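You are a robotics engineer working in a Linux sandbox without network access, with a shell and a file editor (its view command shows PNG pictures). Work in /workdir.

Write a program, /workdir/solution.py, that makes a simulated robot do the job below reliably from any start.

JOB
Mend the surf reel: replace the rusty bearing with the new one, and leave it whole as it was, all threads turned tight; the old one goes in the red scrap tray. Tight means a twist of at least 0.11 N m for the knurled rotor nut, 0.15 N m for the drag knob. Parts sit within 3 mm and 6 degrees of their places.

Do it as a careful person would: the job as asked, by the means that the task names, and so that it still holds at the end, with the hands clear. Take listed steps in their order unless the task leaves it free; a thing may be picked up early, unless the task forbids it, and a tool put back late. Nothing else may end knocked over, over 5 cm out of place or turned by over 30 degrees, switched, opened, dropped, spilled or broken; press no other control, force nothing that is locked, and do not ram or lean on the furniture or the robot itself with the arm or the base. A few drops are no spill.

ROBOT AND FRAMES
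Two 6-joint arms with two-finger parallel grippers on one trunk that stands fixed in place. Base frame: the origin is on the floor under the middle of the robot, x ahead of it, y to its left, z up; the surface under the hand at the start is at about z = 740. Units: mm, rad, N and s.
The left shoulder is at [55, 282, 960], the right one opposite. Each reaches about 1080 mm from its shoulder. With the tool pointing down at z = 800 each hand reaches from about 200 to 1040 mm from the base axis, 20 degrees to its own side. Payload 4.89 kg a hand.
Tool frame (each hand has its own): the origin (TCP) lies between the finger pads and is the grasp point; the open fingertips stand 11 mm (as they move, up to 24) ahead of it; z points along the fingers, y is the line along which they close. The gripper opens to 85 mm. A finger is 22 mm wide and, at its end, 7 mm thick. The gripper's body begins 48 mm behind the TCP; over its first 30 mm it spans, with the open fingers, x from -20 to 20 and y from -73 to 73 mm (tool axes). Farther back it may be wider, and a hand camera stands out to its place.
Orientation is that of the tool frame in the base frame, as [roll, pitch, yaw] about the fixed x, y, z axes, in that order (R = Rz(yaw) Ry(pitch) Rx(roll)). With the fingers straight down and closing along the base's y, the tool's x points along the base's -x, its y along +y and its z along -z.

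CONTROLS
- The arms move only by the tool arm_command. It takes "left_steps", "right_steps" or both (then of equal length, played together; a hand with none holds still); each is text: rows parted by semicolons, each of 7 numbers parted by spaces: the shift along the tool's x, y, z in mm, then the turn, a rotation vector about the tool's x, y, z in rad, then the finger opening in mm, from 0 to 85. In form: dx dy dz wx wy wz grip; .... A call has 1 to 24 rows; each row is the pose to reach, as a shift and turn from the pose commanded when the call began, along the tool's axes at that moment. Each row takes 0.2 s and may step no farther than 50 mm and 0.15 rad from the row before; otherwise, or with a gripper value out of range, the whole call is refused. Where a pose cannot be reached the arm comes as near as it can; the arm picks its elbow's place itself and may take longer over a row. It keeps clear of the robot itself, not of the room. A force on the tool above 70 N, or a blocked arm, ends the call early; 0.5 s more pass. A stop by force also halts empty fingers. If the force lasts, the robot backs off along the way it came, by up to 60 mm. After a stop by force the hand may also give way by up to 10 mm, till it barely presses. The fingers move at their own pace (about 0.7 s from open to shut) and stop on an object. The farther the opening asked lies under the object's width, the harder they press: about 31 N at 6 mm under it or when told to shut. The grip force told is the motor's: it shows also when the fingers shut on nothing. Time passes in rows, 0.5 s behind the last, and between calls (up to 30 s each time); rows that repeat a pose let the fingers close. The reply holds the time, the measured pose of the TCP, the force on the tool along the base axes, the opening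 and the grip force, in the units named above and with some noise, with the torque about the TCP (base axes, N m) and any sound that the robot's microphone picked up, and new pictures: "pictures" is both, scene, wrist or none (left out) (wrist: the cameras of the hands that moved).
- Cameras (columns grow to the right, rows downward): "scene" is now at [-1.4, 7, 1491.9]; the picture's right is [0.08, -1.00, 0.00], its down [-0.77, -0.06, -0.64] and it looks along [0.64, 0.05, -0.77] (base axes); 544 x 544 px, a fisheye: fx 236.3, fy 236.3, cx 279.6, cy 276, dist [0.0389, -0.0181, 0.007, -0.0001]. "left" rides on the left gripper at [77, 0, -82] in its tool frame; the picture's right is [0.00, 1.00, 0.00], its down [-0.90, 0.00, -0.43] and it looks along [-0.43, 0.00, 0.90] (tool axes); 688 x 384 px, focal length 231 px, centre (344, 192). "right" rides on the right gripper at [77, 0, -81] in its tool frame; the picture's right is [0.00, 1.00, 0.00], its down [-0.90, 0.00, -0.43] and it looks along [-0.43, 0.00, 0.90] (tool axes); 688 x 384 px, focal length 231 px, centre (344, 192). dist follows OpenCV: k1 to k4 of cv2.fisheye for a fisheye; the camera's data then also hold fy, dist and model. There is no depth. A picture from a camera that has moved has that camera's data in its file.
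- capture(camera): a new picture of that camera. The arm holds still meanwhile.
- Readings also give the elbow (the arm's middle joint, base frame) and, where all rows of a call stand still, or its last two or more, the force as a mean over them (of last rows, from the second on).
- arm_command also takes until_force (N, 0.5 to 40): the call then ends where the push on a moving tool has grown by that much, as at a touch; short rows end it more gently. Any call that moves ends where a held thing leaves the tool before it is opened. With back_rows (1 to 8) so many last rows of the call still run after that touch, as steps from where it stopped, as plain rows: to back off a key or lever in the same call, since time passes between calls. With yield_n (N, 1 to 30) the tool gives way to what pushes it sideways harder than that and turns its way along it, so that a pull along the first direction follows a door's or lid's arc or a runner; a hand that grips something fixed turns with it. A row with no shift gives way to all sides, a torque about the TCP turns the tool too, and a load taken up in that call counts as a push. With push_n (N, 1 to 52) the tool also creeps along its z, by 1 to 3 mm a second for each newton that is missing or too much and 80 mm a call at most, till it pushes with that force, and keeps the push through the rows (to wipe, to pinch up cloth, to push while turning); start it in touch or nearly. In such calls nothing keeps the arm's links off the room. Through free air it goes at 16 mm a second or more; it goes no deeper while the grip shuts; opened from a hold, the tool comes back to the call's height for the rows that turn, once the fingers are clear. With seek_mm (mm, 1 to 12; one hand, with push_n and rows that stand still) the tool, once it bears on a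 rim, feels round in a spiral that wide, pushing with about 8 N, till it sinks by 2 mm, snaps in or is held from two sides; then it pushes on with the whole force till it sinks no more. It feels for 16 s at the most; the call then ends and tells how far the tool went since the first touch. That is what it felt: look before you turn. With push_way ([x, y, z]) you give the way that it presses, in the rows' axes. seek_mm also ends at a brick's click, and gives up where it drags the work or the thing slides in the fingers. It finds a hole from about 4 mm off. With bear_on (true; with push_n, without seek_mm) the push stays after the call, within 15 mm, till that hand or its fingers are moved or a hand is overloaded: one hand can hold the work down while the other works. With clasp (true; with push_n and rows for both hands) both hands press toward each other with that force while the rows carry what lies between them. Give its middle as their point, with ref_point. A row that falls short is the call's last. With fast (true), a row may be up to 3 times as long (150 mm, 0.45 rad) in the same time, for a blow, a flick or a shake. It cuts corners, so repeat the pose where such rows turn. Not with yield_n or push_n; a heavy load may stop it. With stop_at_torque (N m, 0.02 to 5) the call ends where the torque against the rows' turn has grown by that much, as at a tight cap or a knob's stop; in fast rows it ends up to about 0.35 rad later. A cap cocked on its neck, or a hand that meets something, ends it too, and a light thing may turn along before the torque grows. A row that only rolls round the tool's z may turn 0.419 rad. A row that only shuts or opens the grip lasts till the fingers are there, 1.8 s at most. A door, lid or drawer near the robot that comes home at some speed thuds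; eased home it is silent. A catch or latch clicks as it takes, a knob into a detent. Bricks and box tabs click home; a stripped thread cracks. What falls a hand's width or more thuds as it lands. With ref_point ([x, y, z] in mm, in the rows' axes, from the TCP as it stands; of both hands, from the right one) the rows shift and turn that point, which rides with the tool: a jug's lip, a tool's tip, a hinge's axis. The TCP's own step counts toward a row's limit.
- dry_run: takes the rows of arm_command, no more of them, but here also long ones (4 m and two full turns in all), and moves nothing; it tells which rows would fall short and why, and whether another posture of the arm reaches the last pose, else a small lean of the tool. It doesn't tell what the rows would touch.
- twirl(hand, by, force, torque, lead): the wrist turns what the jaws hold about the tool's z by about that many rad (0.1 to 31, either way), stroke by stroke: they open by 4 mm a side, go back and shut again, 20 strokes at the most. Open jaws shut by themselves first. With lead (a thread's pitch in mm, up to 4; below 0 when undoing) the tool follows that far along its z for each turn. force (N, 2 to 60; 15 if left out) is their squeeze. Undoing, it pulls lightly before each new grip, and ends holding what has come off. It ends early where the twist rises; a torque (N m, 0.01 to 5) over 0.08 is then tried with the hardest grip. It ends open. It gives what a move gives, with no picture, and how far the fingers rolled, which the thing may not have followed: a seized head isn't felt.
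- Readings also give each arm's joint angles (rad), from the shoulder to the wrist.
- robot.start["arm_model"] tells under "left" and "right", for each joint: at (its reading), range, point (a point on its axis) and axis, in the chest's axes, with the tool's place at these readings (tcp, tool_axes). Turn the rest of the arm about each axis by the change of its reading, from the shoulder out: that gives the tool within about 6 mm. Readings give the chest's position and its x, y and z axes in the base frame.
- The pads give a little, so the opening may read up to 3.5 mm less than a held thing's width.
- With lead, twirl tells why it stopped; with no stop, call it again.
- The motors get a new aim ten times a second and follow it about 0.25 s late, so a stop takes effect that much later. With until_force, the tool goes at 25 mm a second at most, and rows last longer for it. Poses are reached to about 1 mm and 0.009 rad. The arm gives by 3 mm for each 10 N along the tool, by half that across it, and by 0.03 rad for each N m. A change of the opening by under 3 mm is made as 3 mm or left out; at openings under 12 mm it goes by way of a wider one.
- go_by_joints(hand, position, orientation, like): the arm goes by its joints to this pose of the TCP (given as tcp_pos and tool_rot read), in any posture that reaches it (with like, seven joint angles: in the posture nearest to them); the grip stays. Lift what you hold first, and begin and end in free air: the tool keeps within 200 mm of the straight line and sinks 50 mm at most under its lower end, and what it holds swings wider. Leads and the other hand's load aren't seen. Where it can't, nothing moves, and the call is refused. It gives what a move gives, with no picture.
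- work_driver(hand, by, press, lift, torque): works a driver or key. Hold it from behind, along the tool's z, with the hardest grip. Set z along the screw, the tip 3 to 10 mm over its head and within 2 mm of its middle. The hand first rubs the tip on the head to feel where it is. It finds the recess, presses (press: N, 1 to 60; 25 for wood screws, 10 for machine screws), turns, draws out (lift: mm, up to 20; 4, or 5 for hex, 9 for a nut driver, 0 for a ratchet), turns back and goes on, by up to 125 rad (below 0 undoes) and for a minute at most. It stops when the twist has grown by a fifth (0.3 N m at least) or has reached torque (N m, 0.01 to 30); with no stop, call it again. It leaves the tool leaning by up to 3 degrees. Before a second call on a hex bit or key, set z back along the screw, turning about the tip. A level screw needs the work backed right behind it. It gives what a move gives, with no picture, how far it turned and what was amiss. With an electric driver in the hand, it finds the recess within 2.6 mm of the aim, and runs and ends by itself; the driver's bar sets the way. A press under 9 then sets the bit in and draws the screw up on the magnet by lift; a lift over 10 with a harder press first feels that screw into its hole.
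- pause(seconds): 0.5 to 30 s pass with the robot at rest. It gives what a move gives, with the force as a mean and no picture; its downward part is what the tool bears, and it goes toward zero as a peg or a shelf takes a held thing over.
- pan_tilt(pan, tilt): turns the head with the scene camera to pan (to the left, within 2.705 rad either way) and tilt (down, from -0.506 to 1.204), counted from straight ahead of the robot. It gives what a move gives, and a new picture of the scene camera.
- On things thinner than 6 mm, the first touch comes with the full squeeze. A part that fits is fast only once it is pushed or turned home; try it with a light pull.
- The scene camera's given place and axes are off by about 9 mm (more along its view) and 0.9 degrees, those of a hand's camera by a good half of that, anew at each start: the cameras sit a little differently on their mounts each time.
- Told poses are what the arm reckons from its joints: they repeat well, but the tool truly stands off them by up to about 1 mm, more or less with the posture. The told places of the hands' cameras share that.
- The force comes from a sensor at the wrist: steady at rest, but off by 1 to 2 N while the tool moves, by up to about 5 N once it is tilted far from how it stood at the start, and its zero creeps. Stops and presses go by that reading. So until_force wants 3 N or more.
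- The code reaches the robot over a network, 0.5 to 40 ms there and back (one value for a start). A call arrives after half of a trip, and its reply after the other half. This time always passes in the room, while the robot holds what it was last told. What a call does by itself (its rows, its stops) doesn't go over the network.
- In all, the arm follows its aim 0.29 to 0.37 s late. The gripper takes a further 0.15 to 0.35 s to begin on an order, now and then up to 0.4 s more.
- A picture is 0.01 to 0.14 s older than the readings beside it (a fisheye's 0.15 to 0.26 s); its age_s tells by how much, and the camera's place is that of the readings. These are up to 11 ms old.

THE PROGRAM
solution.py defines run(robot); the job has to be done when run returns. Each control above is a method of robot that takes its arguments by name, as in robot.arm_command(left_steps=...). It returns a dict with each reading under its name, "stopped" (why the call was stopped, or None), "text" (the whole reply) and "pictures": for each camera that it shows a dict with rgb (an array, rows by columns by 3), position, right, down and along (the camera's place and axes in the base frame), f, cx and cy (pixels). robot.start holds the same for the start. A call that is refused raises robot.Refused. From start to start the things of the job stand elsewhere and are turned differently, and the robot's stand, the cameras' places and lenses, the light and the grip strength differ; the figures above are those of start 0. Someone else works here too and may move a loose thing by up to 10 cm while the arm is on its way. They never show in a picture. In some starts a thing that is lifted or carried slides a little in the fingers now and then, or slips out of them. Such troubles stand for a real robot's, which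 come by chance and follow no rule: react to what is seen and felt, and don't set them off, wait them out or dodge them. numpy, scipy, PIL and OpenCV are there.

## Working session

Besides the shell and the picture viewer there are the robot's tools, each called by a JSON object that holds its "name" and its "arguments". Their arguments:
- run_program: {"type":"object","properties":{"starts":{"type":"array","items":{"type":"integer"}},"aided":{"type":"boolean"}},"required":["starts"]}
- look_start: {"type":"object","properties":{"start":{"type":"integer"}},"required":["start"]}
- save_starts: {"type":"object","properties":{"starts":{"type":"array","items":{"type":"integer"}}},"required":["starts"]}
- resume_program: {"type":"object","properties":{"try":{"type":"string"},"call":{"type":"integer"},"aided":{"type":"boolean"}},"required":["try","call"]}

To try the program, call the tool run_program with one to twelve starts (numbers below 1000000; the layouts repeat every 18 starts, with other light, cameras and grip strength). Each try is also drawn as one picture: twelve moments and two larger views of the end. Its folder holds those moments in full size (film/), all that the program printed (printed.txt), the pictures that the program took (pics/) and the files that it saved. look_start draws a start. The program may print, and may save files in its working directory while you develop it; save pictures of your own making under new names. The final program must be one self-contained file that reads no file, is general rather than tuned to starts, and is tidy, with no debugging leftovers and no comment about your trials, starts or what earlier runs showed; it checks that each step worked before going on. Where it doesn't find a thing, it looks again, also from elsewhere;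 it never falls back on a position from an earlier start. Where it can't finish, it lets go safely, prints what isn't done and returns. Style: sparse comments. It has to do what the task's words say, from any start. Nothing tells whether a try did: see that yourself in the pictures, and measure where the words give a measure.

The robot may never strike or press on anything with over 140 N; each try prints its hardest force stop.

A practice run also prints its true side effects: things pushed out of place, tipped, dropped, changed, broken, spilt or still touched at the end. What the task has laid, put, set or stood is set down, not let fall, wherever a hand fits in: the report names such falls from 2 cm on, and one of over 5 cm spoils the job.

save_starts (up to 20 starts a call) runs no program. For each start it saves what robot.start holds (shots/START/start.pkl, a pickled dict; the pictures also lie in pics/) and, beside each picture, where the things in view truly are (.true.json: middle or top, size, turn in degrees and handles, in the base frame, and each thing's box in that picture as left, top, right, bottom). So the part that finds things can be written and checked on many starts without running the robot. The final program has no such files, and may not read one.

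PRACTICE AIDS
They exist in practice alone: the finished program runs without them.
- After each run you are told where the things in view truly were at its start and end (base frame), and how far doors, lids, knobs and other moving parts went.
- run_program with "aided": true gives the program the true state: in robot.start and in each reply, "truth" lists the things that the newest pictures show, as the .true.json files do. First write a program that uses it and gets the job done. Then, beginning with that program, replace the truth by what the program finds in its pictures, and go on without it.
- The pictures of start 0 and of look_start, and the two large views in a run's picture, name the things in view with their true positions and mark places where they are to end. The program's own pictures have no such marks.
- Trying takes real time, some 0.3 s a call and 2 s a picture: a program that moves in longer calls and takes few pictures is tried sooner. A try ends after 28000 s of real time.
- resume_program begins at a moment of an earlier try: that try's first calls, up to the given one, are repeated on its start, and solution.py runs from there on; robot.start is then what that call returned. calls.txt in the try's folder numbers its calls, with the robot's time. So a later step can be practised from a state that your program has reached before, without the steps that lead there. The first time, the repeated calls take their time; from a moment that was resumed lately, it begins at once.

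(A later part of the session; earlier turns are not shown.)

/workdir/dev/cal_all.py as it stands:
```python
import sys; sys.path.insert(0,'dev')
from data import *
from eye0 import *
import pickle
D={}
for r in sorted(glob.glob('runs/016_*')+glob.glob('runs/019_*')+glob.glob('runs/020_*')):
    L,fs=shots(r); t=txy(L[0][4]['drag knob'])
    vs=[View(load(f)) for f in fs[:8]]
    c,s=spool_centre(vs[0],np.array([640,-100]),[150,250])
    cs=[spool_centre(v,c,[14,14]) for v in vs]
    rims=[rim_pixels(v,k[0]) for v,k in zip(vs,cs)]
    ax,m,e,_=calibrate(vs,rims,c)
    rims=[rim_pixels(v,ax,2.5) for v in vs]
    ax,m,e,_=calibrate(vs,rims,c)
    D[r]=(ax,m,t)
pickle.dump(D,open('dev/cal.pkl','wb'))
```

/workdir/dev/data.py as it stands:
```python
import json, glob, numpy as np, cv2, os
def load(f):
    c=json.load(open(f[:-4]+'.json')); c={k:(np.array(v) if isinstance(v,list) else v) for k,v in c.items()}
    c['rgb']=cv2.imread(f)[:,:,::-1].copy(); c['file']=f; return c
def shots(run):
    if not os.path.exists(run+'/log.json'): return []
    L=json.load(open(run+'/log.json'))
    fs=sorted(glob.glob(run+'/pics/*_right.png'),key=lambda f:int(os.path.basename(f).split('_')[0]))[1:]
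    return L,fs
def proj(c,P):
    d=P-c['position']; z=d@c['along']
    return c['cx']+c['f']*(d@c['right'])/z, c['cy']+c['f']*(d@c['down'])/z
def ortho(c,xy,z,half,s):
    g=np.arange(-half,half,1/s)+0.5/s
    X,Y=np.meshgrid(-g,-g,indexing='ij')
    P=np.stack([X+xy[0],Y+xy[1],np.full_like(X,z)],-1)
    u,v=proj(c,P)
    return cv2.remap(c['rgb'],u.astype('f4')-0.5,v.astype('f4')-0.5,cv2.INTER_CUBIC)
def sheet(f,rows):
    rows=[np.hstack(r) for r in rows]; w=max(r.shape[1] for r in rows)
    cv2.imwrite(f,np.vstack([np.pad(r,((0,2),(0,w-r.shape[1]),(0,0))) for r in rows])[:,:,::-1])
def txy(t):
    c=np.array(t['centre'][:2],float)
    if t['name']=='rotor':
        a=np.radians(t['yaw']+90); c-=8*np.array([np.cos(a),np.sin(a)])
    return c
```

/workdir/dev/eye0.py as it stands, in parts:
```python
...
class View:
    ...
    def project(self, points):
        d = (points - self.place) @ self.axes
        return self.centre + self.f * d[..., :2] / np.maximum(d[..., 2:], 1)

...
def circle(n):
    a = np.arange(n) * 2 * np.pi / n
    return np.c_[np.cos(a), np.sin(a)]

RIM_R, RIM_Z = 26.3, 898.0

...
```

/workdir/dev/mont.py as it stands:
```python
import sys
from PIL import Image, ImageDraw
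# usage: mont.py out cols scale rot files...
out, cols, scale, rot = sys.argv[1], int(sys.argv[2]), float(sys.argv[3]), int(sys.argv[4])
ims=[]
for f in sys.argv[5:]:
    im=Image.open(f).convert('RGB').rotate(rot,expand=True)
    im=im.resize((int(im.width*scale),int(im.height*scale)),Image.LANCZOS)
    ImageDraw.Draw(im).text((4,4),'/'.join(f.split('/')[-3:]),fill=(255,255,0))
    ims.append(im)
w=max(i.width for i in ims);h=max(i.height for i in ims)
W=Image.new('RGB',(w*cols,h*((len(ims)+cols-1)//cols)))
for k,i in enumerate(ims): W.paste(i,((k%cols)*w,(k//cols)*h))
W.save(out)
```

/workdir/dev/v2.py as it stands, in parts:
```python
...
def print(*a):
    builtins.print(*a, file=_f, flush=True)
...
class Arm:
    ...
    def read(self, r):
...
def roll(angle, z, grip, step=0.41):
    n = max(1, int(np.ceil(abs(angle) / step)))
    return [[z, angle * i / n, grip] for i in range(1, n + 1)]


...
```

View /tmp/m1.png

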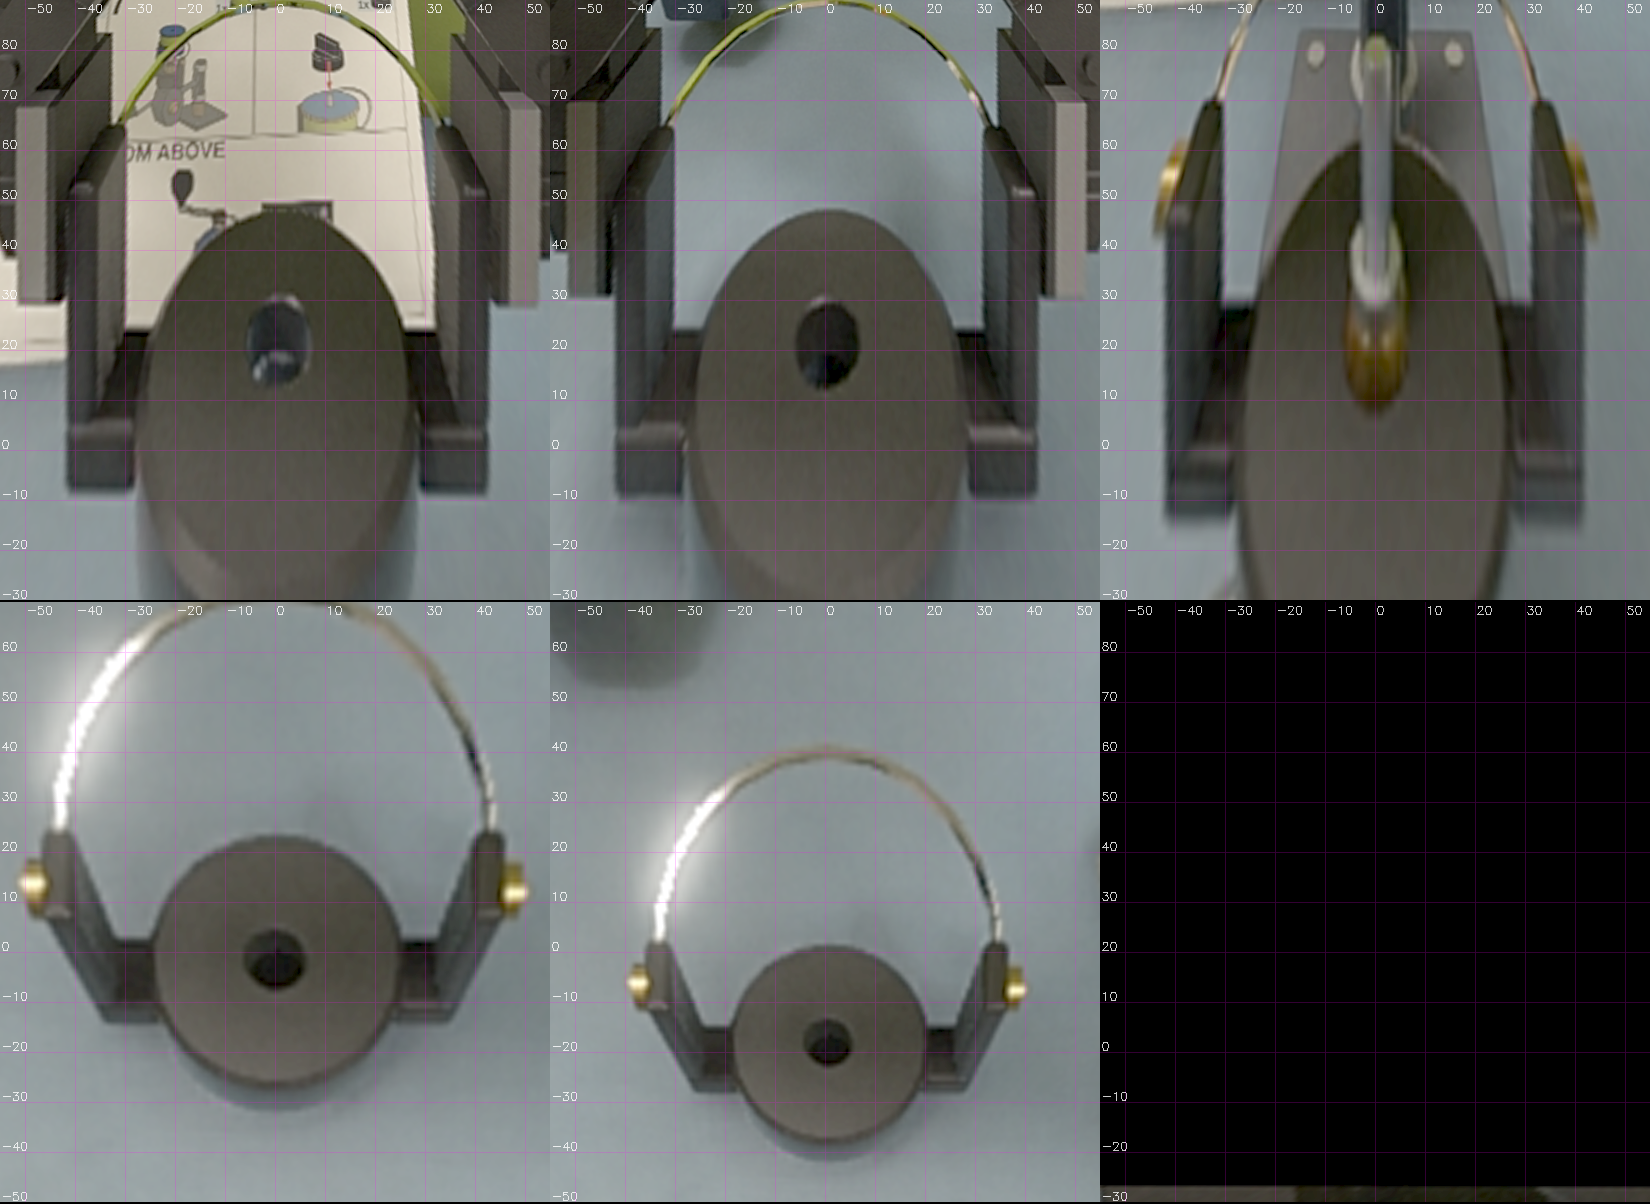

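```bash
cd /workdir; cat > dev/fit0.py <<'E'
from eye0 import *

def drum(r, z0, z1, tag=1, top=None):
    c = circle(24)
    return np.r_[np.c_[c * r, np.full(24, z0)], np.c_[c * (top or r), np.full(24, z1)]], tag

def block(xs, ys, zs, tag=1):
    return np.array([[x, y, z] for x in xs for y in ys for z in zs], float), tag

WEIGHT = np.array([0.6, 1.0, 1.4], 'f4')

class Patch:
    def __init__(self, view, middle, reach):
        self.view = view
        uv = view.project(block(*[(-reach, reach)] * 2, (0, 0))[0] + middle)
        self.corner = uv.min(0)
        size = uv.max(0) - self.corner
        self.zoom = 150 / size.max()
        w, h = (size * self.zoom).astype(int)
        at = (np.stack(np.meshgrid(np.arange(w), np.arange(h)), -1) / self.zoom + self.corner).astype('f4')
        self.at = at
        self.tint = cv2.remap(view.tint, at, None, cv2.INTER_LINEAR)
        self.seen = cv2.remap(np.ones(view.tint.shape[:2], 'u1'), at, None, cv2.INTER_NEAREST) > 0
        t = self.tint[self.seen] * WEIGHT
        self.t = (t - t.mean(0)).T.astype(float)
        self.total = (self.t ** 2).sum()

    def paint(self, solids, turn, place):
        canvas = np.zeros(self.seen.shape, 'u1')
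        placed = [(c @ turn.T + place, tag) for c, tag in solids]
        for corners, tag in sorted(placed, key=lambda s: -np.linalg.norm(s[0].mean(0) - self.view.place)):
            uv = (self.view.project(corners) - self.corner) * self.zoom
            cv2.fillConvexPoly(canvas, cv2.convexHull((uv * 16).round().astype('i4')), tag, shift=4)
        return canvas

    def explained(self, canvas):
        tags = canvas[self.seen]
        n = np.bincount(tags) + 1e-6
        return sum((np.bincount(tags, t) ** 2 / n).sum() for t in self.t) / self.total

    def colours(self, canvas):
        tags = canvas[self.seen]
        n = np.bincount(tags) + 1e-6
        m = np.array([np.bincount(tags, t) / n for t in self.t]).T / WEIGHT
        return m[1:] - m[0]

def climb(score, q, steps, rounds=5):
    q, steps = np.array(q, float), np.array(steps, float)
    best = score(q)
    for _ in range(rounds):
        better = True
        while better:
            better = False
            for d in np.diag(steps)[steps > 0]:
                for s in (d, -d):
                    while (v := score(q + s)) > best:
                        q, best, better = q + s, v, True
        steps = steps / 2
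    return q, best

def spin(a):
    return Rot.from_euler('z', a).as_matrix()

MODELS = {
 'drag knob': (lambda r, h, l, w, t: [drum(r, 0, h), block((-w, w), (-l, l), (h, t))], [16, 12, 15, 3, 25], 30),
 'reel spool': (lambda r0, h0, r1, h1, h2, r2, r3, r4: [drum(r0, 0, h0, 3), drum(r1, h0, h1, 2), drum(r2, h1, h2, 4), drum(r3, h2, 44, 1, r4)], [28, 18, 26, 38, 41, 28.5, 26.3, 16], 48),
 'spool spacer': (lambda r, h, b: [drum(r, 0, h), drum(b, h, h + .1, 2)], [9.5, 6, 3.3], 18),
 'click ratchet': (lambda r, h, b: [drum(r, 0, h - .1, 3), drum(r, h - .1, h, 1), drum(b, h, h + .1, 2)], [12, 6, 3.3], 22),
 'knurled rotor nut': (lambda r, h, b: [drum(r, 0, h), drum(b, h, h + .1, 2)], [12.5, 15, 6], 24),
 'rotor': (lambda r, h0, h, y0, y1, x, z0, z1, t: [drum(r, 0, h0, 2), drum(r, h0, h)] + [block((-x, x), (s * y0, s * y1), (z0, t)) for s in (1, -1)] + [block((-x, x), (s * 24, s * y1), (z0, z1)) for s in (1, -1)], [26, 18, 25, 33, 39, 6, 4, 14, 58], 62),
 'new bearing': (lambda r, h, a, b, c: [drum(r, 0, h - .1, 4), drum(r, h - .1, h, 2), drum(a, h, h + .1, 1), drum(b, h + .1, h + .2, 2), drum(c, h + .2, h + .3, 3)], [14, 9, 11.8, 8.2, 6], 23),
}
E
cat > dev/t_fit.py <<'E'
import sys; sys.path.insert(0,'dev')
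from data import *
from fit0 import *
import pickle,time
np.set_printoptions(suppress=True,precision=2,linewidth=200)
D=pickle.load(open('dev/cal.pkl','rb'))
rows=[]
for name,(make,dims,reach) in MODELS.items():
    items=[]
    for r in sorted(glob.glob('runs/016_*')):
        L,fs=shots(r); ax,m,t=D[r]
        for tag in ('near ','far '):
            for l,f in zip(L,fs):
                if l[0]==tag+name:
                    T=l[4][name]; xy=txy(T)+ax-t
                    items.append((Patch(View(load(f),m),np.r_[xy,740+T['size'][2]/2],reach),np.r_[xy,np.radians(T['yaw']+90)],tag)); break
    yawed=name in('drag knob','rotor')
    def fitall(dims):
        s=make(*dims)
        return [climb(lambda q:p.explained(p.paint(s,spin(q[2]),np.r_[q[:2],740])),q0,[1,1,0.1*yawed],4) for p,q0,_ in items]
    t0=time.time()
    for k in range(2):
        F=fitall(dims)
        dims,_=climb(lambda d:sum(p.explained(p.paint(make(*d),spin(q[2]),np.r_[q[:2],740])) for (p,_,_),(q,_) in zip(items,F)),dims,[1]*len(dims),3)
    F=fitall(dims)
    print(name,dims,'%.0fs'%(time.time()-t0))
    for tag in ('near ','far '):
        E=np.array([np.r_[(q-q0)*[1,1,57.3],s,p.colours(p.paint(make(*dims),spin(q[2]),np.r_[q[:2],740]))[0]] for (p,q0,t),(q,s) in zip(items,F) if t==tag])
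        if len(E): print('  ',tag,E.mean(0),E.std(0))
    row=[]
    for (p,q0,t),(q,s) in list(zip(items,F))[:10]:
        c=p.paint(make(*dims),spin(q[2]),np.r_[q[:2],740]); im=cv2.remap(p.view.rgb,p.at,None,cv2.INTER_CUBIC); im=(255*(im/255)**.6).astype('u1')
        e=(c!=np.roll(c,1,0))|(c!=np.roll(c,1,1)); im[e]=(im[e]//2+np.array([127,0,127],'u1'))
        row.append(cv2.resize(im[::-1,::-1],(190,190)))
    rows.append(row)
sheet('/tmp/m1.png',rows)
E
python3 dev/t_fit.py
```

```text
drag knob [15.5  10.25 14.    2.75 24.25] 2s
   near  [-0.58 -0.35  1.95  0.83 -0.97  0.29 -0.  ] [0.32 0.26 0.87 0.04 0.02 0.01 0.01]
   far  [ 0.11 -0.16  2.08  0.86 -0.84  0.26 -0.02] [0.28 0.29 6.2  0.01 0.02 0.01 0.  ]
reel spool [28.75 19.75 26.   42.5  40.75 28.5  25.8  16.  ] 3s
   near  [ 0.5  -0.44  0.    0.73 -0.84 -0.74  0.22] [0.38 0.36 0.   0.03 0.03 0.02 0.01]
   far  [-0.16 -0.15  0.    0.79 -0.37 -0.88  0.11] [0.38 0.4  0.   0.   0.02 0.01 0.  ]
spool spacer [9.25 4.75 2.3 ] 1s
   near  [-0.64 -0.3   0.    0.92 -0.37  1.39 -0.44] [0.37 0.2  0.   0.   0.02 0.02 0.  ]
   far  [-0.05 -0.15  0.    0.9  -0.19  1.09 -0.38] [0.41 0.31 0.   0.   0.01 0.01 0.  ]
click ratchet [12.    5.75  2.55] 1s
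   near  [-1.61 -0.42  0.    0.86  0.57  0.4   0.01] [0.29 0.22 0.   0.02 0.02 0.   0.  ]
   far  [-0.45 -0.19  0.    0.9   0.6   0.34  0.01] [0.4  0.33 0.   0.01 0.01 0.01 0.  ]
knurled rotor nut [12.   12.75  5.  ] 1s
   near  [-0.14 -0.25  0.    0.81 -0.55  1.23  0.36] [0.33 0.33 0.   0.01 0.02 0.03 0.02]
   far  [-0.3  -0.07  0.    0.74  0.1   0.93  0.2 ] [0.3  0.2  0.   0.01 0.02 0.03 0.01]
rotor [26.   20.75 20.75 34.   38.25  7.    5.75 16.5  59.25] 3s
   near  [-0.44 -0.17  0.    0.7  -1.1   0.26  0.01] [0.3  0.29 0.   0.04 0.02 0.01 0.  ]
   far  [ 0.05 -0.02 -0.07  0.29 -0.62  0.18 -0.02] [0.38 0.29 0.21 0.02 0.03 0.01 0.  ]
new bearing [14.    9.   11.3   8.2   5.75] 1s
   near  [-1.21 -0.29  0.    0.71 -0.2  -0.5  -0.05] [0.53 0.51 0.   0.05 0.09 0.11 0.02]
```

View /tmp/m1.png

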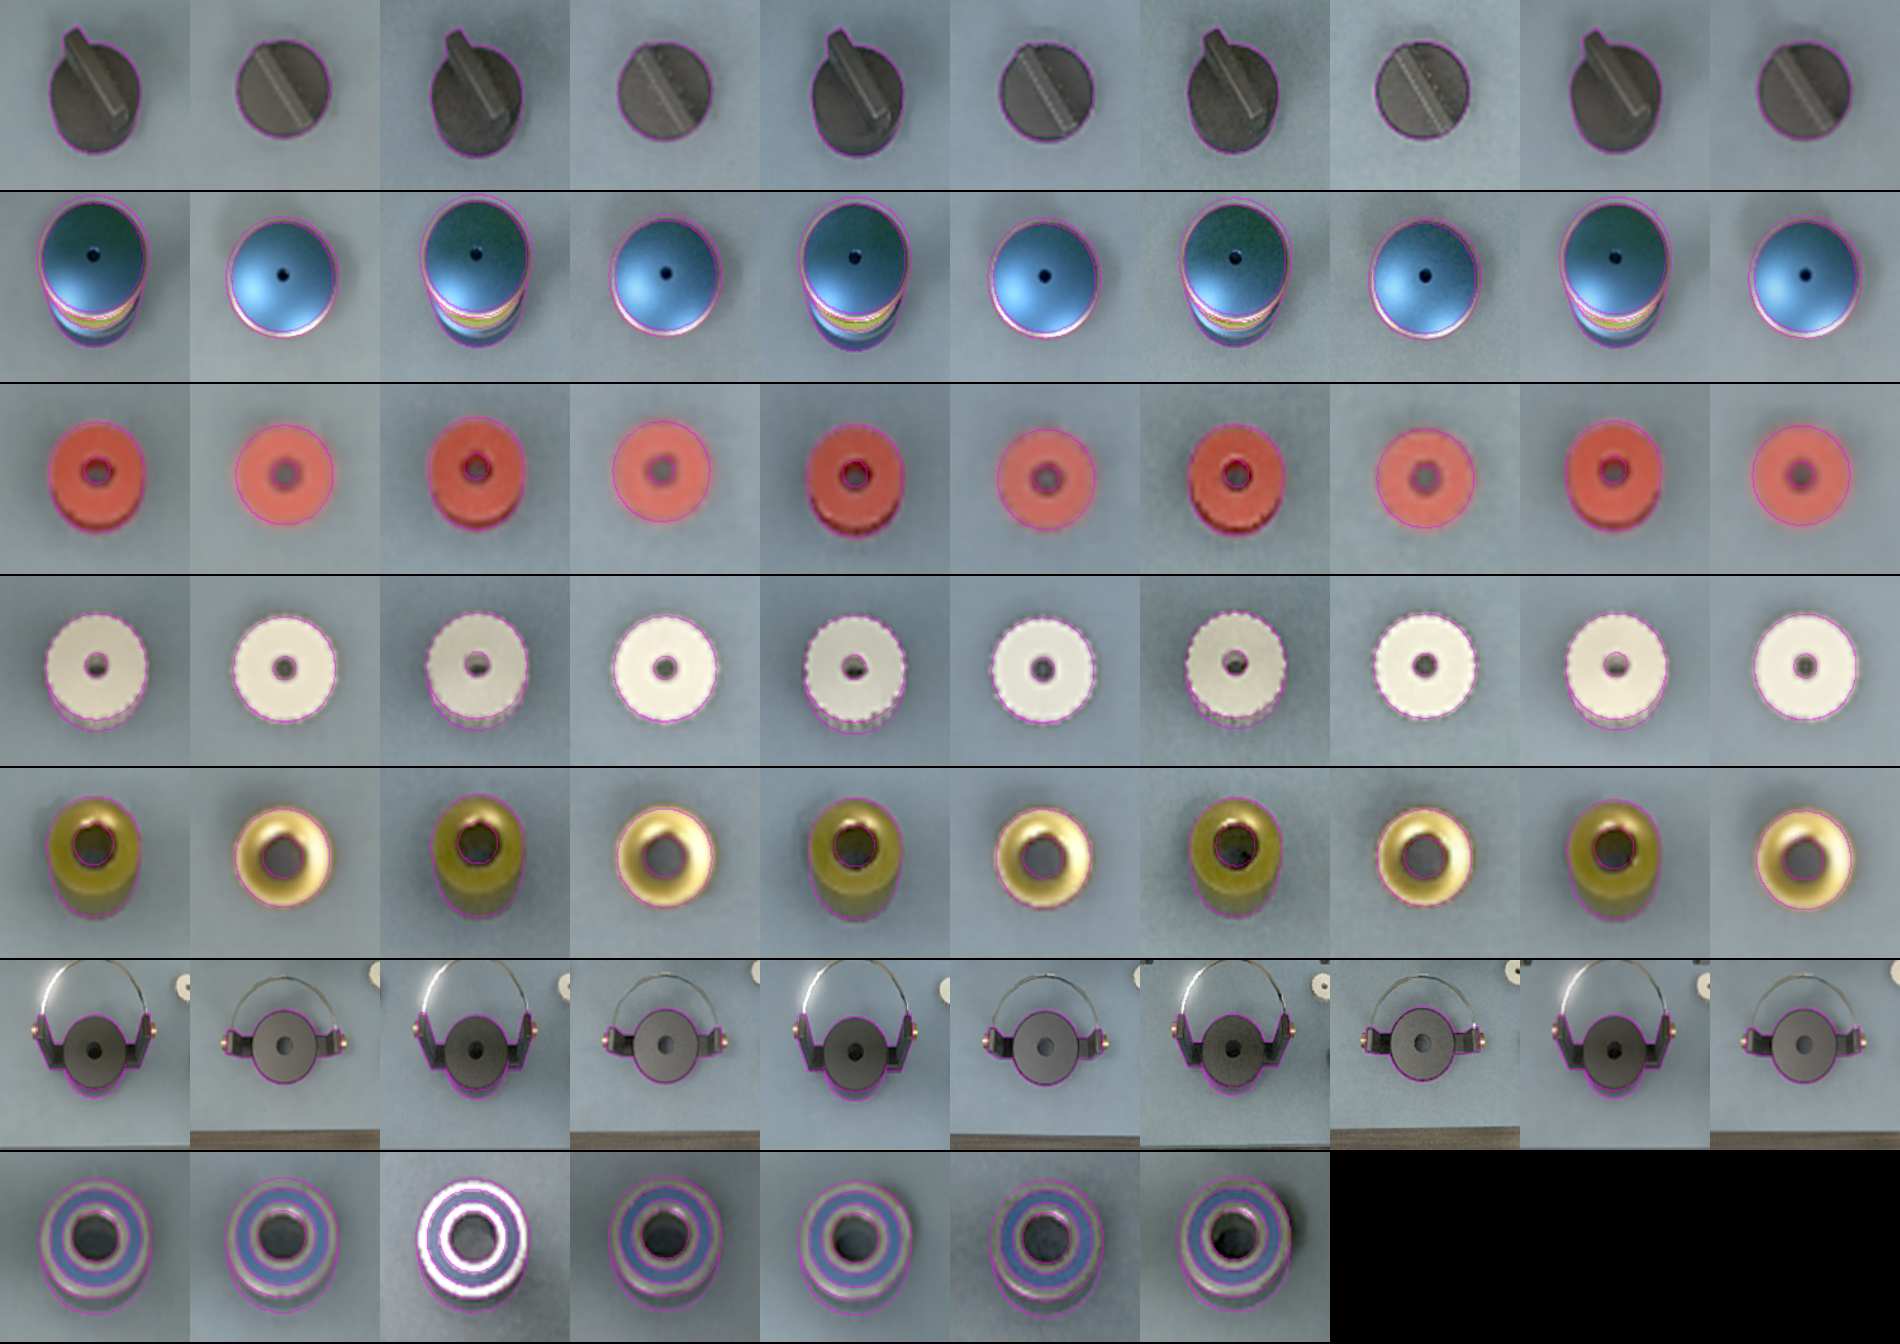

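```bash
cd /workdir; sed -i 's/RIM_R, RIM_Z = 26.3, 898.0/RIM_R, RIM_Z = 26.3, 901.0/' dev/eye0.py; python3 dev/cal_all.py; python3 - <<'E'
import re
s=open('dev/fit0.py').read()
s=re.sub(r" 'reel spool'.*\n"," 'reel spool': (lambda r0, h0, r1, h1, r2, r3: [drum(r0, 0, h0, 3), drum(r1, h0, h1, 2), drum(r2, h1, 43.9, 4), drum(r3, 43.9, 44, 1)], [28, 18, 26, 41, 28.5, 26.3], 48),\n",s)
s=s.replace('[26, 18, 25, 33, 39, 6, 4, 14, 58]','[26, 21, 24, 33, 39, 6, 6, 16, 60]')
open('dev/fit0.py','w').write(s)
E
python3 dev/t_fit.py; grep -rh -i "fall short\|falls short\|would" runs/013*/printed.txt | head -8 | cut -c1-700; python3 - <<'E'
import pickle
for i in range(18):
    d=pickle.load(open(f'shots/{i}/start.pkl','rb'))
    print(i,d['right_tcp_pos'],d['right_tool_rot'],d['right_joint angles'][6],d['left_tcp_pos'],d['left_tool_rot'],d['left_joint angles'][6])
E
```

```text
drag knob [15.75 10.75 14.25  2.75 24.75] 2s
   near  [ 0.76 -0.33  1.82  0.83 -0.98  0.29 -0.  ] [0.34 0.27 0.88 0.04 0.02 0.01 0.01]
   far  [ 0.31 -0.12  4.62  0.86 -0.84  0.25 -0.02] [0.3  0.3  3.79 0.01 0.02 0.01 0.  ]
reel spool [29.25 21.75 26.   41.25 26.5  25.3 ] 2s
   near  [ 0.65 -0.65  0.    0.72 -0.85 -0.75  0.23] [0.45 0.37 0.   0.03 0.03 0.02 0.02]
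   far  [-0.1  -0.18  0.    0.8  -0.36 -0.91  0.11] [0.36 0.39 0.   0.   0.02 0.01 0.  ]
spool spacer [9.5  4.5  2.05] 1s
   near  [ 0.9  -0.26  0.    0.92 -0.39  1.39 -0.44] [0.41 0.22 0.   0.   0.03 0.02 0.  ]
   far  [ 0.17 -0.15  0.    0.91 -0.19  1.07 -0.37] [0.44 0.31 0.   0.   0.01 0.01 0.  ]
click ratchet [12.25  5.5   2.55] 1s
   near  [-0.01 -0.41  0.    0.86  0.56  0.4   0.01] [0.28 0.23 0.   0.02 0.02 0.01 0.  ]
   far  [-0.24 -0.14  0.    0.9   0.6   0.34  0.01] [0.38 0.3  0.   0.01 0.01 0.01 0.  ]
knurled rotor nut [12.25 12.25  5.  ] 1s
   near  [ 1.57 -0.2   0.    0.81 -0.55  1.24  0.37] [0.36 0.34 0.   0.01 0.02 0.03 0.02]
   far  [-0.06 -0.05  0.    0.75  0.1   0.92  0.2 ] [0.29 0.19 0.   0.01 0.02 0.03 0.01]
rotor [26.25 22.25 22.25 34.25 38.5   7.    6.25 17.5  62.25] 3s
   near  [ 0.16 -0.16  0.    0.7  -1.1   0.26  0.01] [0.35 0.3  0.   0.04 0.02 0.01 0.  ]
   far  [ 0.16  0.02  0.    0.3  -0.62  0.18 -0.02] [0.3  0.27 0.   0.02 0.03 0.01 0.  ]
new bearing [14.25  9.   11.55  8.2   5.75] 0s
   near  [ 0.05 -0.04  0.    0.71 -0.19 -0.48 -0.05] [0.3  0.36 0.   0.06 0.1  0.11 0.02]
0 [516.5, -218.6, 1176.0] [3.14, 0.0, 3.141] 0.143 [615.3, 265.4, 1139.7] [-3.141, 0.0, 3.141] 0.037
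1 [550.4, -300.6, 1108.2] [3.14, 0.0, -3.14] -0.033 [510.7, 229.9, 1167.8] [-3.14, 0.0, -3.141] 0.119
2 [503.9, -244.3, 1189.6] [3.14, 0.0, -3.142] 0.091 [464.1, 98.6, 1208.5] [3.142, 0.0, 3.141] 0.408
3 [494.9, -263.4, 1202.7] [-3.142, 0.0, 3.142] 0.051 [549.5, 289.9, 1102.8] [3.141, 0.0, -3.142] -0.009
4 [484.5, -445.9, 1139.7] [3.142, 0.002, 3.142] -0.382 [468.2, 76.0, 1152.8] [3.142, 0.0, -3.14] 0.447
5 [484.0, -282.8, 1163.2] [-3.141, 0.0, -3.141] 0.007 [543.6, 137.2, 1150.6] [3.141, 0.0, 3.142] 0.288
6 [518.3, -213.4, 1147.3] [-3.141, 0.0, -3.141] 0.154 [450.0, 150.0, 1207.2] [-3.142, 0.0, -3.141] 0.319
7 [576.4, -302.3, 1112.3] [3.141, 0.0, 3.141] -0.033 [527.4, 189.1, 1194.2] [-3.141, 0.0, -3.14] 0.199
8 [519.7, -209.5, 1182.2] [3.142, 0.0, 3.141] 0.161 [512.4, 328.5, 1184.2] [-3.141, 0.0, -3.141] -0.096
9 [520.2, -209.3, 1113.5] [-3.141, -0.002, 3.141] 0.162 [527.0, 191.6, 1126.3] [3.142, 0.0, 3.141] 0.194
10 [526.2, -332.7, 1140.7] [-3.141, 0.0, 3.141] -0.101 [554.5, 214.1, 1131.7] [3.142, 0.0, 3.141] 0.141
11 [577.2, -381.1, 1154.8] [-3.14, 0.0, -3.142] -0.187 [384.1, 53.5, 1202.3] [-3.142, 0.0, 3.141] 0.569
12 [516.7, -217.8, 1201.0] [-3.142, 0.0, -3.142] 0.147 [570.1, 243.0, 1164.5] [3.141, -0.002, -3.142] 0.082
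13 [517.9, -214.9, 1207.2] [3.141, 0.0, 3.142] 0.152 [532.5, 173.1, 1139.1] [3.142, 0.0, 3.142] 0.227
14 [518.8, -356.0, 1125.1] [-3.141, 0.0, -3.142] -0.154 [470.9, 61.5, 1146.1] [-3.14, 0.0, -3.139] 0.469
15 [524.7, -198.4, 1114.0] [3.14, 0.002, -3.141] 0.18 [530.6, 181.1, 1120.1] [-3.141, 0.002, -3.14] 0.215
16 [516.9, -216.8, 1205.0] [3.142, 0.0, -3.142] 0.147 [524.7, 198.2, 1128.0] [-3.14, -0.001, -3.139] 0.182
17 [513.6, -224.1, 1136.4] [-3.141, 0.0, 3.141] 0.133 [550.8, 245.8, 1110.8] [-3.14, 0.002, 3.141] 0.08
```

```bash
cd /workdir; head -c 2500 runs/013_start3/printed.txt; echo; grep -rl dry_run runs/*/calls.txt | head; python3 - <<'E'
import json,glob
for i in range(18):
    T={}
    for f in glob.glob(f'shots/{i}/pics/*.true.json'):
        d=json.load(open(f)); d=d if isinstance(d,list) else d.get('things',d)
        for t in d: T[t['name']]=t
    try:
        k=T['drag knob']['centre']
        print(i,k[:2],*[(n[:4],[T[n]['centre'][0]-k[0],T[n]['centre'][1]-k[1]],T[n]['yaw']) for n in ('new bearing','scrap tray','leaflet') if n in T])
    except Exception as e: print(i,e,list(T))
E
```

```text
0 0.25:[ 0.2 -0.2 -0.1] 0.50:[ 0.  -0.1  0. ] 0.75:[ 0.1 -0.1  0. ] 1.00:[1.2 0.  0.2] 1.25:[1.2 0.  0.2] 1.50:[1.2 0.  0.2] 1.75:[1.2 0.  0.2] 2.00:[1.2 0.  0.2] 1.75:[1.2 0.  0.2] 1.50:[1.2 0.  0.2] 1.25:[1.2 0.  0.2] 1.00:[1.2 0.  0.2] 0.75:[1.2 0.  0.2] 0.50:[ 0.3  0.  -0.1] 0.25:[ 0.3  0.  -0.1] 0.00:[ 0.3  0.  -0.1]
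1 0.25:[ 0.3  0.  -0.1] 0.50:[ 0.3  0.  -0.1] 0.75:[ 0.3  0.  -0.1] 1.00:[0.  0.9 0. ] 1.25:[0.  0.9 0. ] 1.50:[0.  0.9 0. ] 1.75:[0.  0.9 0. ] 2.00:[0.  0.9 0. ] 1.75:[0.  0.9 0. ] 1.50:[0.  0.9 0. ] 1.25:[0.  0.9 0. ] 1.00:[0.  0.9 0. ] 0.75:[0.  0.9 0. ] 0.50:[ 0.1  0.  -0.1] 0.25:[ 0.   0.2 -0.2] 0.00:[ 0.   0.2 -0.1]
[0. 0. 0.] [-0.1  0.2 -0.1] [0. 0. 0.] | then [0.1 0.4 0.1] [0. 0. 0.]
[0. 0. 0.] [-0.1  0.1 -0.3] [0. 0. 0.] | then [-0.2  0.3  0.4] [0. 0. 0.]
[0. 0. 0.] [0.1 0.3 0. ] [0. 0. 0.] | then [-0.1  0.3  0.1] [0. 0. 0.]
[0. 0. 0.] [-0.4 -0.3 -0.2] [0. 0. 0.] | then [-0.2 -0.3 -0.1] [0. 0. 0.]
[ 0.16 -0.28  0.  ] [-0.16 -0.12 -0.2 ] [0. 0. 0.] | then [ 0.04 -0.12  0.  ] [0. 0. 0.]
[-0.55 -0.58  0.  ] [-0.45  0.18  0.4 ] [0. 0. 0.] | then [-0.25  0.18  0.4 ] [0. 0. 0.]
[0.38 0.5  0.  ] [-0.18  0.2   0.4 ] [0. 0. 0.] | then [ 0.02  0.   -0.1 ] [0. 0. 0.]
[0.13 0.28 0.  ] [-0.23 -0.68 -0.6 ] [0. 0. 0.] | then [-0.13 -0.48 -0.1 ] [0. 0. 0.]
[0.05 0.52 0.  ] [-0.35  0.08 -0.3 ] [0. 0. 0.] | then [-0.15  0.38  0.1 ] [0. 0. 0.]
[ 0.38 -0.6   0.  ] [0.02 0.1  0.  ] [0. 0. 0.] | then [-0.08  0.2   0.3 ] [0. 0. 0.]
[ 0.43 -0.56  0.  ] [-0.33 -0.04 -0.1 ] [0. 0. 0.] | then [-0.23 -0.04  0.2 ] [0. 0. 0.]
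[ 0.28 -0.39  0.  ] [ 0.62 -0.21  0.  ] [0. 0. 0.] | then [ 0.22 -0.31  0.1 ] [0. 0. 0.]
[0.44 0.05 0.  ] [-0.04 -0.55 -0.1 ] [0. 0. 0.] | then [-0.14 -0.55  0.2 ] [0. 0. 0.]
[-0.24 -0.09  0.  ] [ 0.24 -0.51  0.4 ] [0. 0. 0.] | then [ 0.54 -0.61  0.4 ] [0. 0. 0.]
slow [0. 0. 0.] [-0.4 -0.4  0.2] [0. 0. 0.]
slow [0. 0. 0.] [-0.3 -0.6  0. ] [0. 0. 0.]
slow [-0.57 -0.45  0.  ] [-0.13  0.05 -0.1 ] [0. 0. 0.]
slow [0.2  0.18 0.  ] [-0.1  -0.68 -0.3 ] [0. 0. 0.]
slow [ 0.14 -0.14  0.  ] [-0.24 -0.36 -0.1 ] [0. 0. 0.]
slow [0.6  0.58 0.  ] [-0.4  -0.28  0.  ] [0. 0. 0.]

0 [592.0, -100.0] ('new ', [-59.0, 124.0], 53.0) ('scra', [30.0, 240.0], -90.0) ('leaf', [208.0, 124.0], -87.0)
1 [592.0, -100.0] ('new ', [-76.0, 37.0], -121.0) ('scra', [-46.0, 237.0], 74.0)
2 [592.0, -150.0] ('new ', [-38.0, 283.0], 131.0)
3 [692.0, -100.0] ('new ', [6.0, 296.0], -127.0) ('scra', [-5.0, 186.0], 150.0)
4 [642.0, -200.0] ('new ', [6.0, -94.0], -57.0)
5 [642.0, -100.0] ('new ', [-139.0, 133.0], -65.0) ('scra', [46.0, 144.0], 120.0)
6 [592.0, -100.0] ('new ', [-114.0, 59.0], -110.0)
7 [592.0, -100.0] ('new ', [-73.0, 197.0], 99.0)
8 [592.0, 0.0] ('new ', [-78.0, 61.0], -104.0)
9 [592.0, -50.0] ('new ', [-54.0, 104.0], 146.0) ('scra', [30.0, 240.0], -90.0) ('leaf', [229.0, 79.0], -89.0)
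10 [592.0, -100.0] ('new ', [-97.0, 49.0], 170.0) ('scra', [2.0, 175.0], -146.0)
11 [692.0, -200.0] ('new ', [42.0, 164.0], 158.0)
12 [592.0, -100.0] ('new ', [-55.0, 109.0], -140.0) ('scra', [-100.0, 262.0], -153.0)
13 [592.0, -100.0] ('new ', [-74.0, 127.0], -7.0) ('scra', [18.0, 200.0], 93.0) ('leaf', [219.0, 101.0], -91.0)
14 [642.0, -200.0] ('new ', [51.0, 91.0], 87.0) ('scra', [8.0, 193.0], -36.0)
15 [642.0, -50.0] ('new ', [12.0, -90.0], 147.0) ('scra', [-58.0, 246.0], -49.0)
16 [592.0, -100.0] ('new ', [-90.0, 38.0], -158.0) ('scra', [-83.0, 228.0], 76.0) ('leaf', [217.0, 130.0], -90.0)
17 [592.0, -100.0] ('new ', [-76.0, 141.0], -46.0) ('scra', [27.0, 173.0], 12.0) ('leaf', [220.0, 176.0], -91.0)
```

```bash
cd /workdir; cat > solution.py <<'E'
import numpy as np
from scipy.spatial.transform import Rotation as Rot
DOWN = np.diag([-1.0, 1.0, -1.0])
def facing(yaw=0.0, lean=0.0):
    return Rot.from_euler('yz', [-lean, yaw]).as_matrix() @ DOWN
def run(robot):
    s = robot.start
    p = np.array(s['right_tcp_pos']); R = Rot.from_euler('xyz', s['right_tool_rot']).as_matrix()
    f = open('log.txt', 'w')
    def dry(q, yaw, lean):
        a = np.r_[R.T @ (np.array(q) - p), Rot.from_matrix(R.T @ facing(yaw, lean)).as_rotvec(), 85]
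        return robot.dry_run(right_steps=' '.join('%.3f' % v for v in a))
    for q, y, l in (([600, -100, 770], 0, 0), ([698, 196, 766], 0, 0), ([698, 196, 766], 0.5, 0.4), ([600, -100, 770], -3.0, 0), ([600, -100, 770], 0, -0.95), ([1100, 300, 770], 0, 0)):
        print({k: v for k, v in dry(q, y, l).items()}, file=f)
    for l in (0, 0.4):
        for x in (420, 500, 600, 700, 800):
            print(l, x, [(y, len(dry([x, y, 766], 0.5, l)['text'])) for y in (100, 150, 200, 250, 300, 350, 400)], file=f)
E
```

```text
(no output)
```

{"name": "run_program", "arguments": {"starts": [3]}}

```text
start 3: the program ran to its end; ended at 1 s after 76 calls; force stops 0; side effects: none; picture: runs/021_start3/film.png
truly, at the start (base frame, mm): new bearing middle [698.0, 196.0, 744.0], turned -127.0 degrees; rotor middle [700.0, -100.0, 866.0], turned -90.0 degrees; reel spool middle [692.0, -100.0, 879.0], turned -90.0 degrees; drag knob middle [692.0, -100.0, 913.0], turned -90.0 degrees; red scrap tray top [687.0, 86.0, 744.0], turned 150.0 degrees; locking peg middle [505.0, 508.0, 750.0], turned 0.0 degrees; locking peg middle [605.0, 508.0, 750.0], turned 0.0 degrees; scrap tray middle [687.0, 86.0, 752.0], turned 150.0 degrees; wing nut middle [420.0, 508.0, 750.0], turned 0.0 degrees
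truly, at the end (base frame, mm): new bearing middle [698.0, 196.0, 744.0], turned -127.0 degrees; rotor middle [700.0, -100.0, 866.0], turned -90.0 degrees; reel spool middle [692.0, -100.0, 879.0], turned -90.0 degrees; drag knob middle [692.0, -100.0, 913.0], turned -90.0 degrees; red scrap tray top [687.0, 86.0, 744.0], turned 150.0 degrees; locking peg middle [505.0, 508.0, 750.0], turned 0.0 degrees; locking peg middle [605.0, 508.0, 750.0], turned 0.0 degrees; scrap tray middle [687.0, 86.0, 752.0], turned 150.0 degrees; wing nut middle [420.0, 508.0, 750.0], turned 0.0 degrees
```

```bash
cd /workdir; cat runs/021_start3/log.txt
```

```text
{'stopped': None, 'text': 'every row is in reach', 'every row is in reach': '', 'pictures': {}}
{'stopped': None, 'text': 'every row is in reach', 'every row is in reach': '', 'pictures': {}}
{'stopped': None, 'text': 'every row is in reach', 'every row is in reach': '', 'pictures': {}}
{'stopped': None, 'text': 'right hand would fall short: row 1 (row 1: joint 6 at its end (1 is at the shoulder); short by 37.0 mm and 0.244 rad; another posture of the arm reaches the last pose)', 'right hand would fall short': 'row 1 (row 1: joint 6 at its end (1 is at the shoulder); short by 37.0 mm and 0.244 rad; another posture of the arm reaches the last pose)', 'pictures': {}}
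{'stopped': None, 'text': 'every row is in reach', 'every row is in reach': '', 'pictures': {}}
{'stopped': None, 'text': 'right hand would fall short: row 1 (row 1: joint 3 at its end (1 is at the shoulder); short by 431.0 mm and 0.0 rad; no clear posture reaches the last pose from here)', 'right hand would fall short': 'row 1 (row 1: joint 3 at its end (1 is at the shoulder); short by 431.0 mm and 0.0 rad; no clear posture reaches the last pose from here)', 'pictures': {}}
0 420 [(100, 21), (150, 21), (200, 21), (250, 21), (300, 21), (350, 21), (400, 21)]
0 500 [(100, 21), (150, 21), (200, 21), (250, 21), (300, 158), (350, 159), (400, 236)]
0 600 [(100, 21), (150, 21), (200, 21), (250, 21), (300, 159), (350, 235), (400, 159)]
0 700 [(100, 21), (150, 21), (200, 21), (250, 21), (300, 244), (350, 167), (400, 159)]
0 800 [(100, 21), (150, 242), (200, 245), (250, 167), (300, 168), (350, 168), (400, 167)]
0.4 420 [(100, 21), (150, 21), (200, 21), (250, 21), (300, 21), (350, 21), (400, 21)]
0.4 500 [(100, 21), (150, 21), (200, 21), (250, 21), (300, 21), (350, 21), (400, 21)]
0.4 600 [(100, 21), (150, 21), (200, 21), (250, 21), (300, 21), (350, 21), (400, 159)]
0.4 700 [(100, 21), (150, 21), (200, 21), (250, 21), (300, 21), (350, 159), (400, 159)]
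0.4 800 [(100, 21), (150, 21), (200, 21), (250, 21), (300, 167), (350, 167), (400, 168)]
```

```bash
cd /workdir; python3 - <<'E'
import sys; sys.path.insert(0,'dev')
from data import *
import subprocess
sel=[]
for r in ('runs/020_start7','runs/020_start10','runs/020_start16'):
    L,fs=shots(r)
    sel+=[f for l,f in zip(L,fs) if l[0] in('tray','tray after','end')]
subprocess.run(['python3','dev/mont.py','/tmp/m1.png','3','0.95','180']+sel)
H={'drag knob':26,'reel spool':56.5,'spool spacer':25.5,'click ratchet':25.3,'knurled rotor nut':32,'rotor':56,'new bearing':26}
for r in sorted(glob.glob('runs/016_*')+glob.glob('runs/019_*')+glob.glob('runs/020_*')):
    L,fs=shots(r); o=[]
    for l in L:
        n=l[0][5:]
        if l[0].startswith('held ') and n in H:
            t=l[4][n]; d=np.r_[txy(t)-l[1][:2],t['foot_top_z'][0]+H[n]-l[1][2]]
            if np.abs(d).max()>1.6 or t['tilt']>2: o.append((n[:9],d.round(1).tolist(),t['tilt']))
    if o: print(r,o)
E
```

```text
runs/016_start15 [('drag knob', [-0.8, -0.2, 1.8], 1)]
runs/020_start1 [('new beari', [0.1, -1.3, 2.2], 0)]
runs/020_start16 [('drag knob', [-2.2, 0.5, -0.1], 0)]
```

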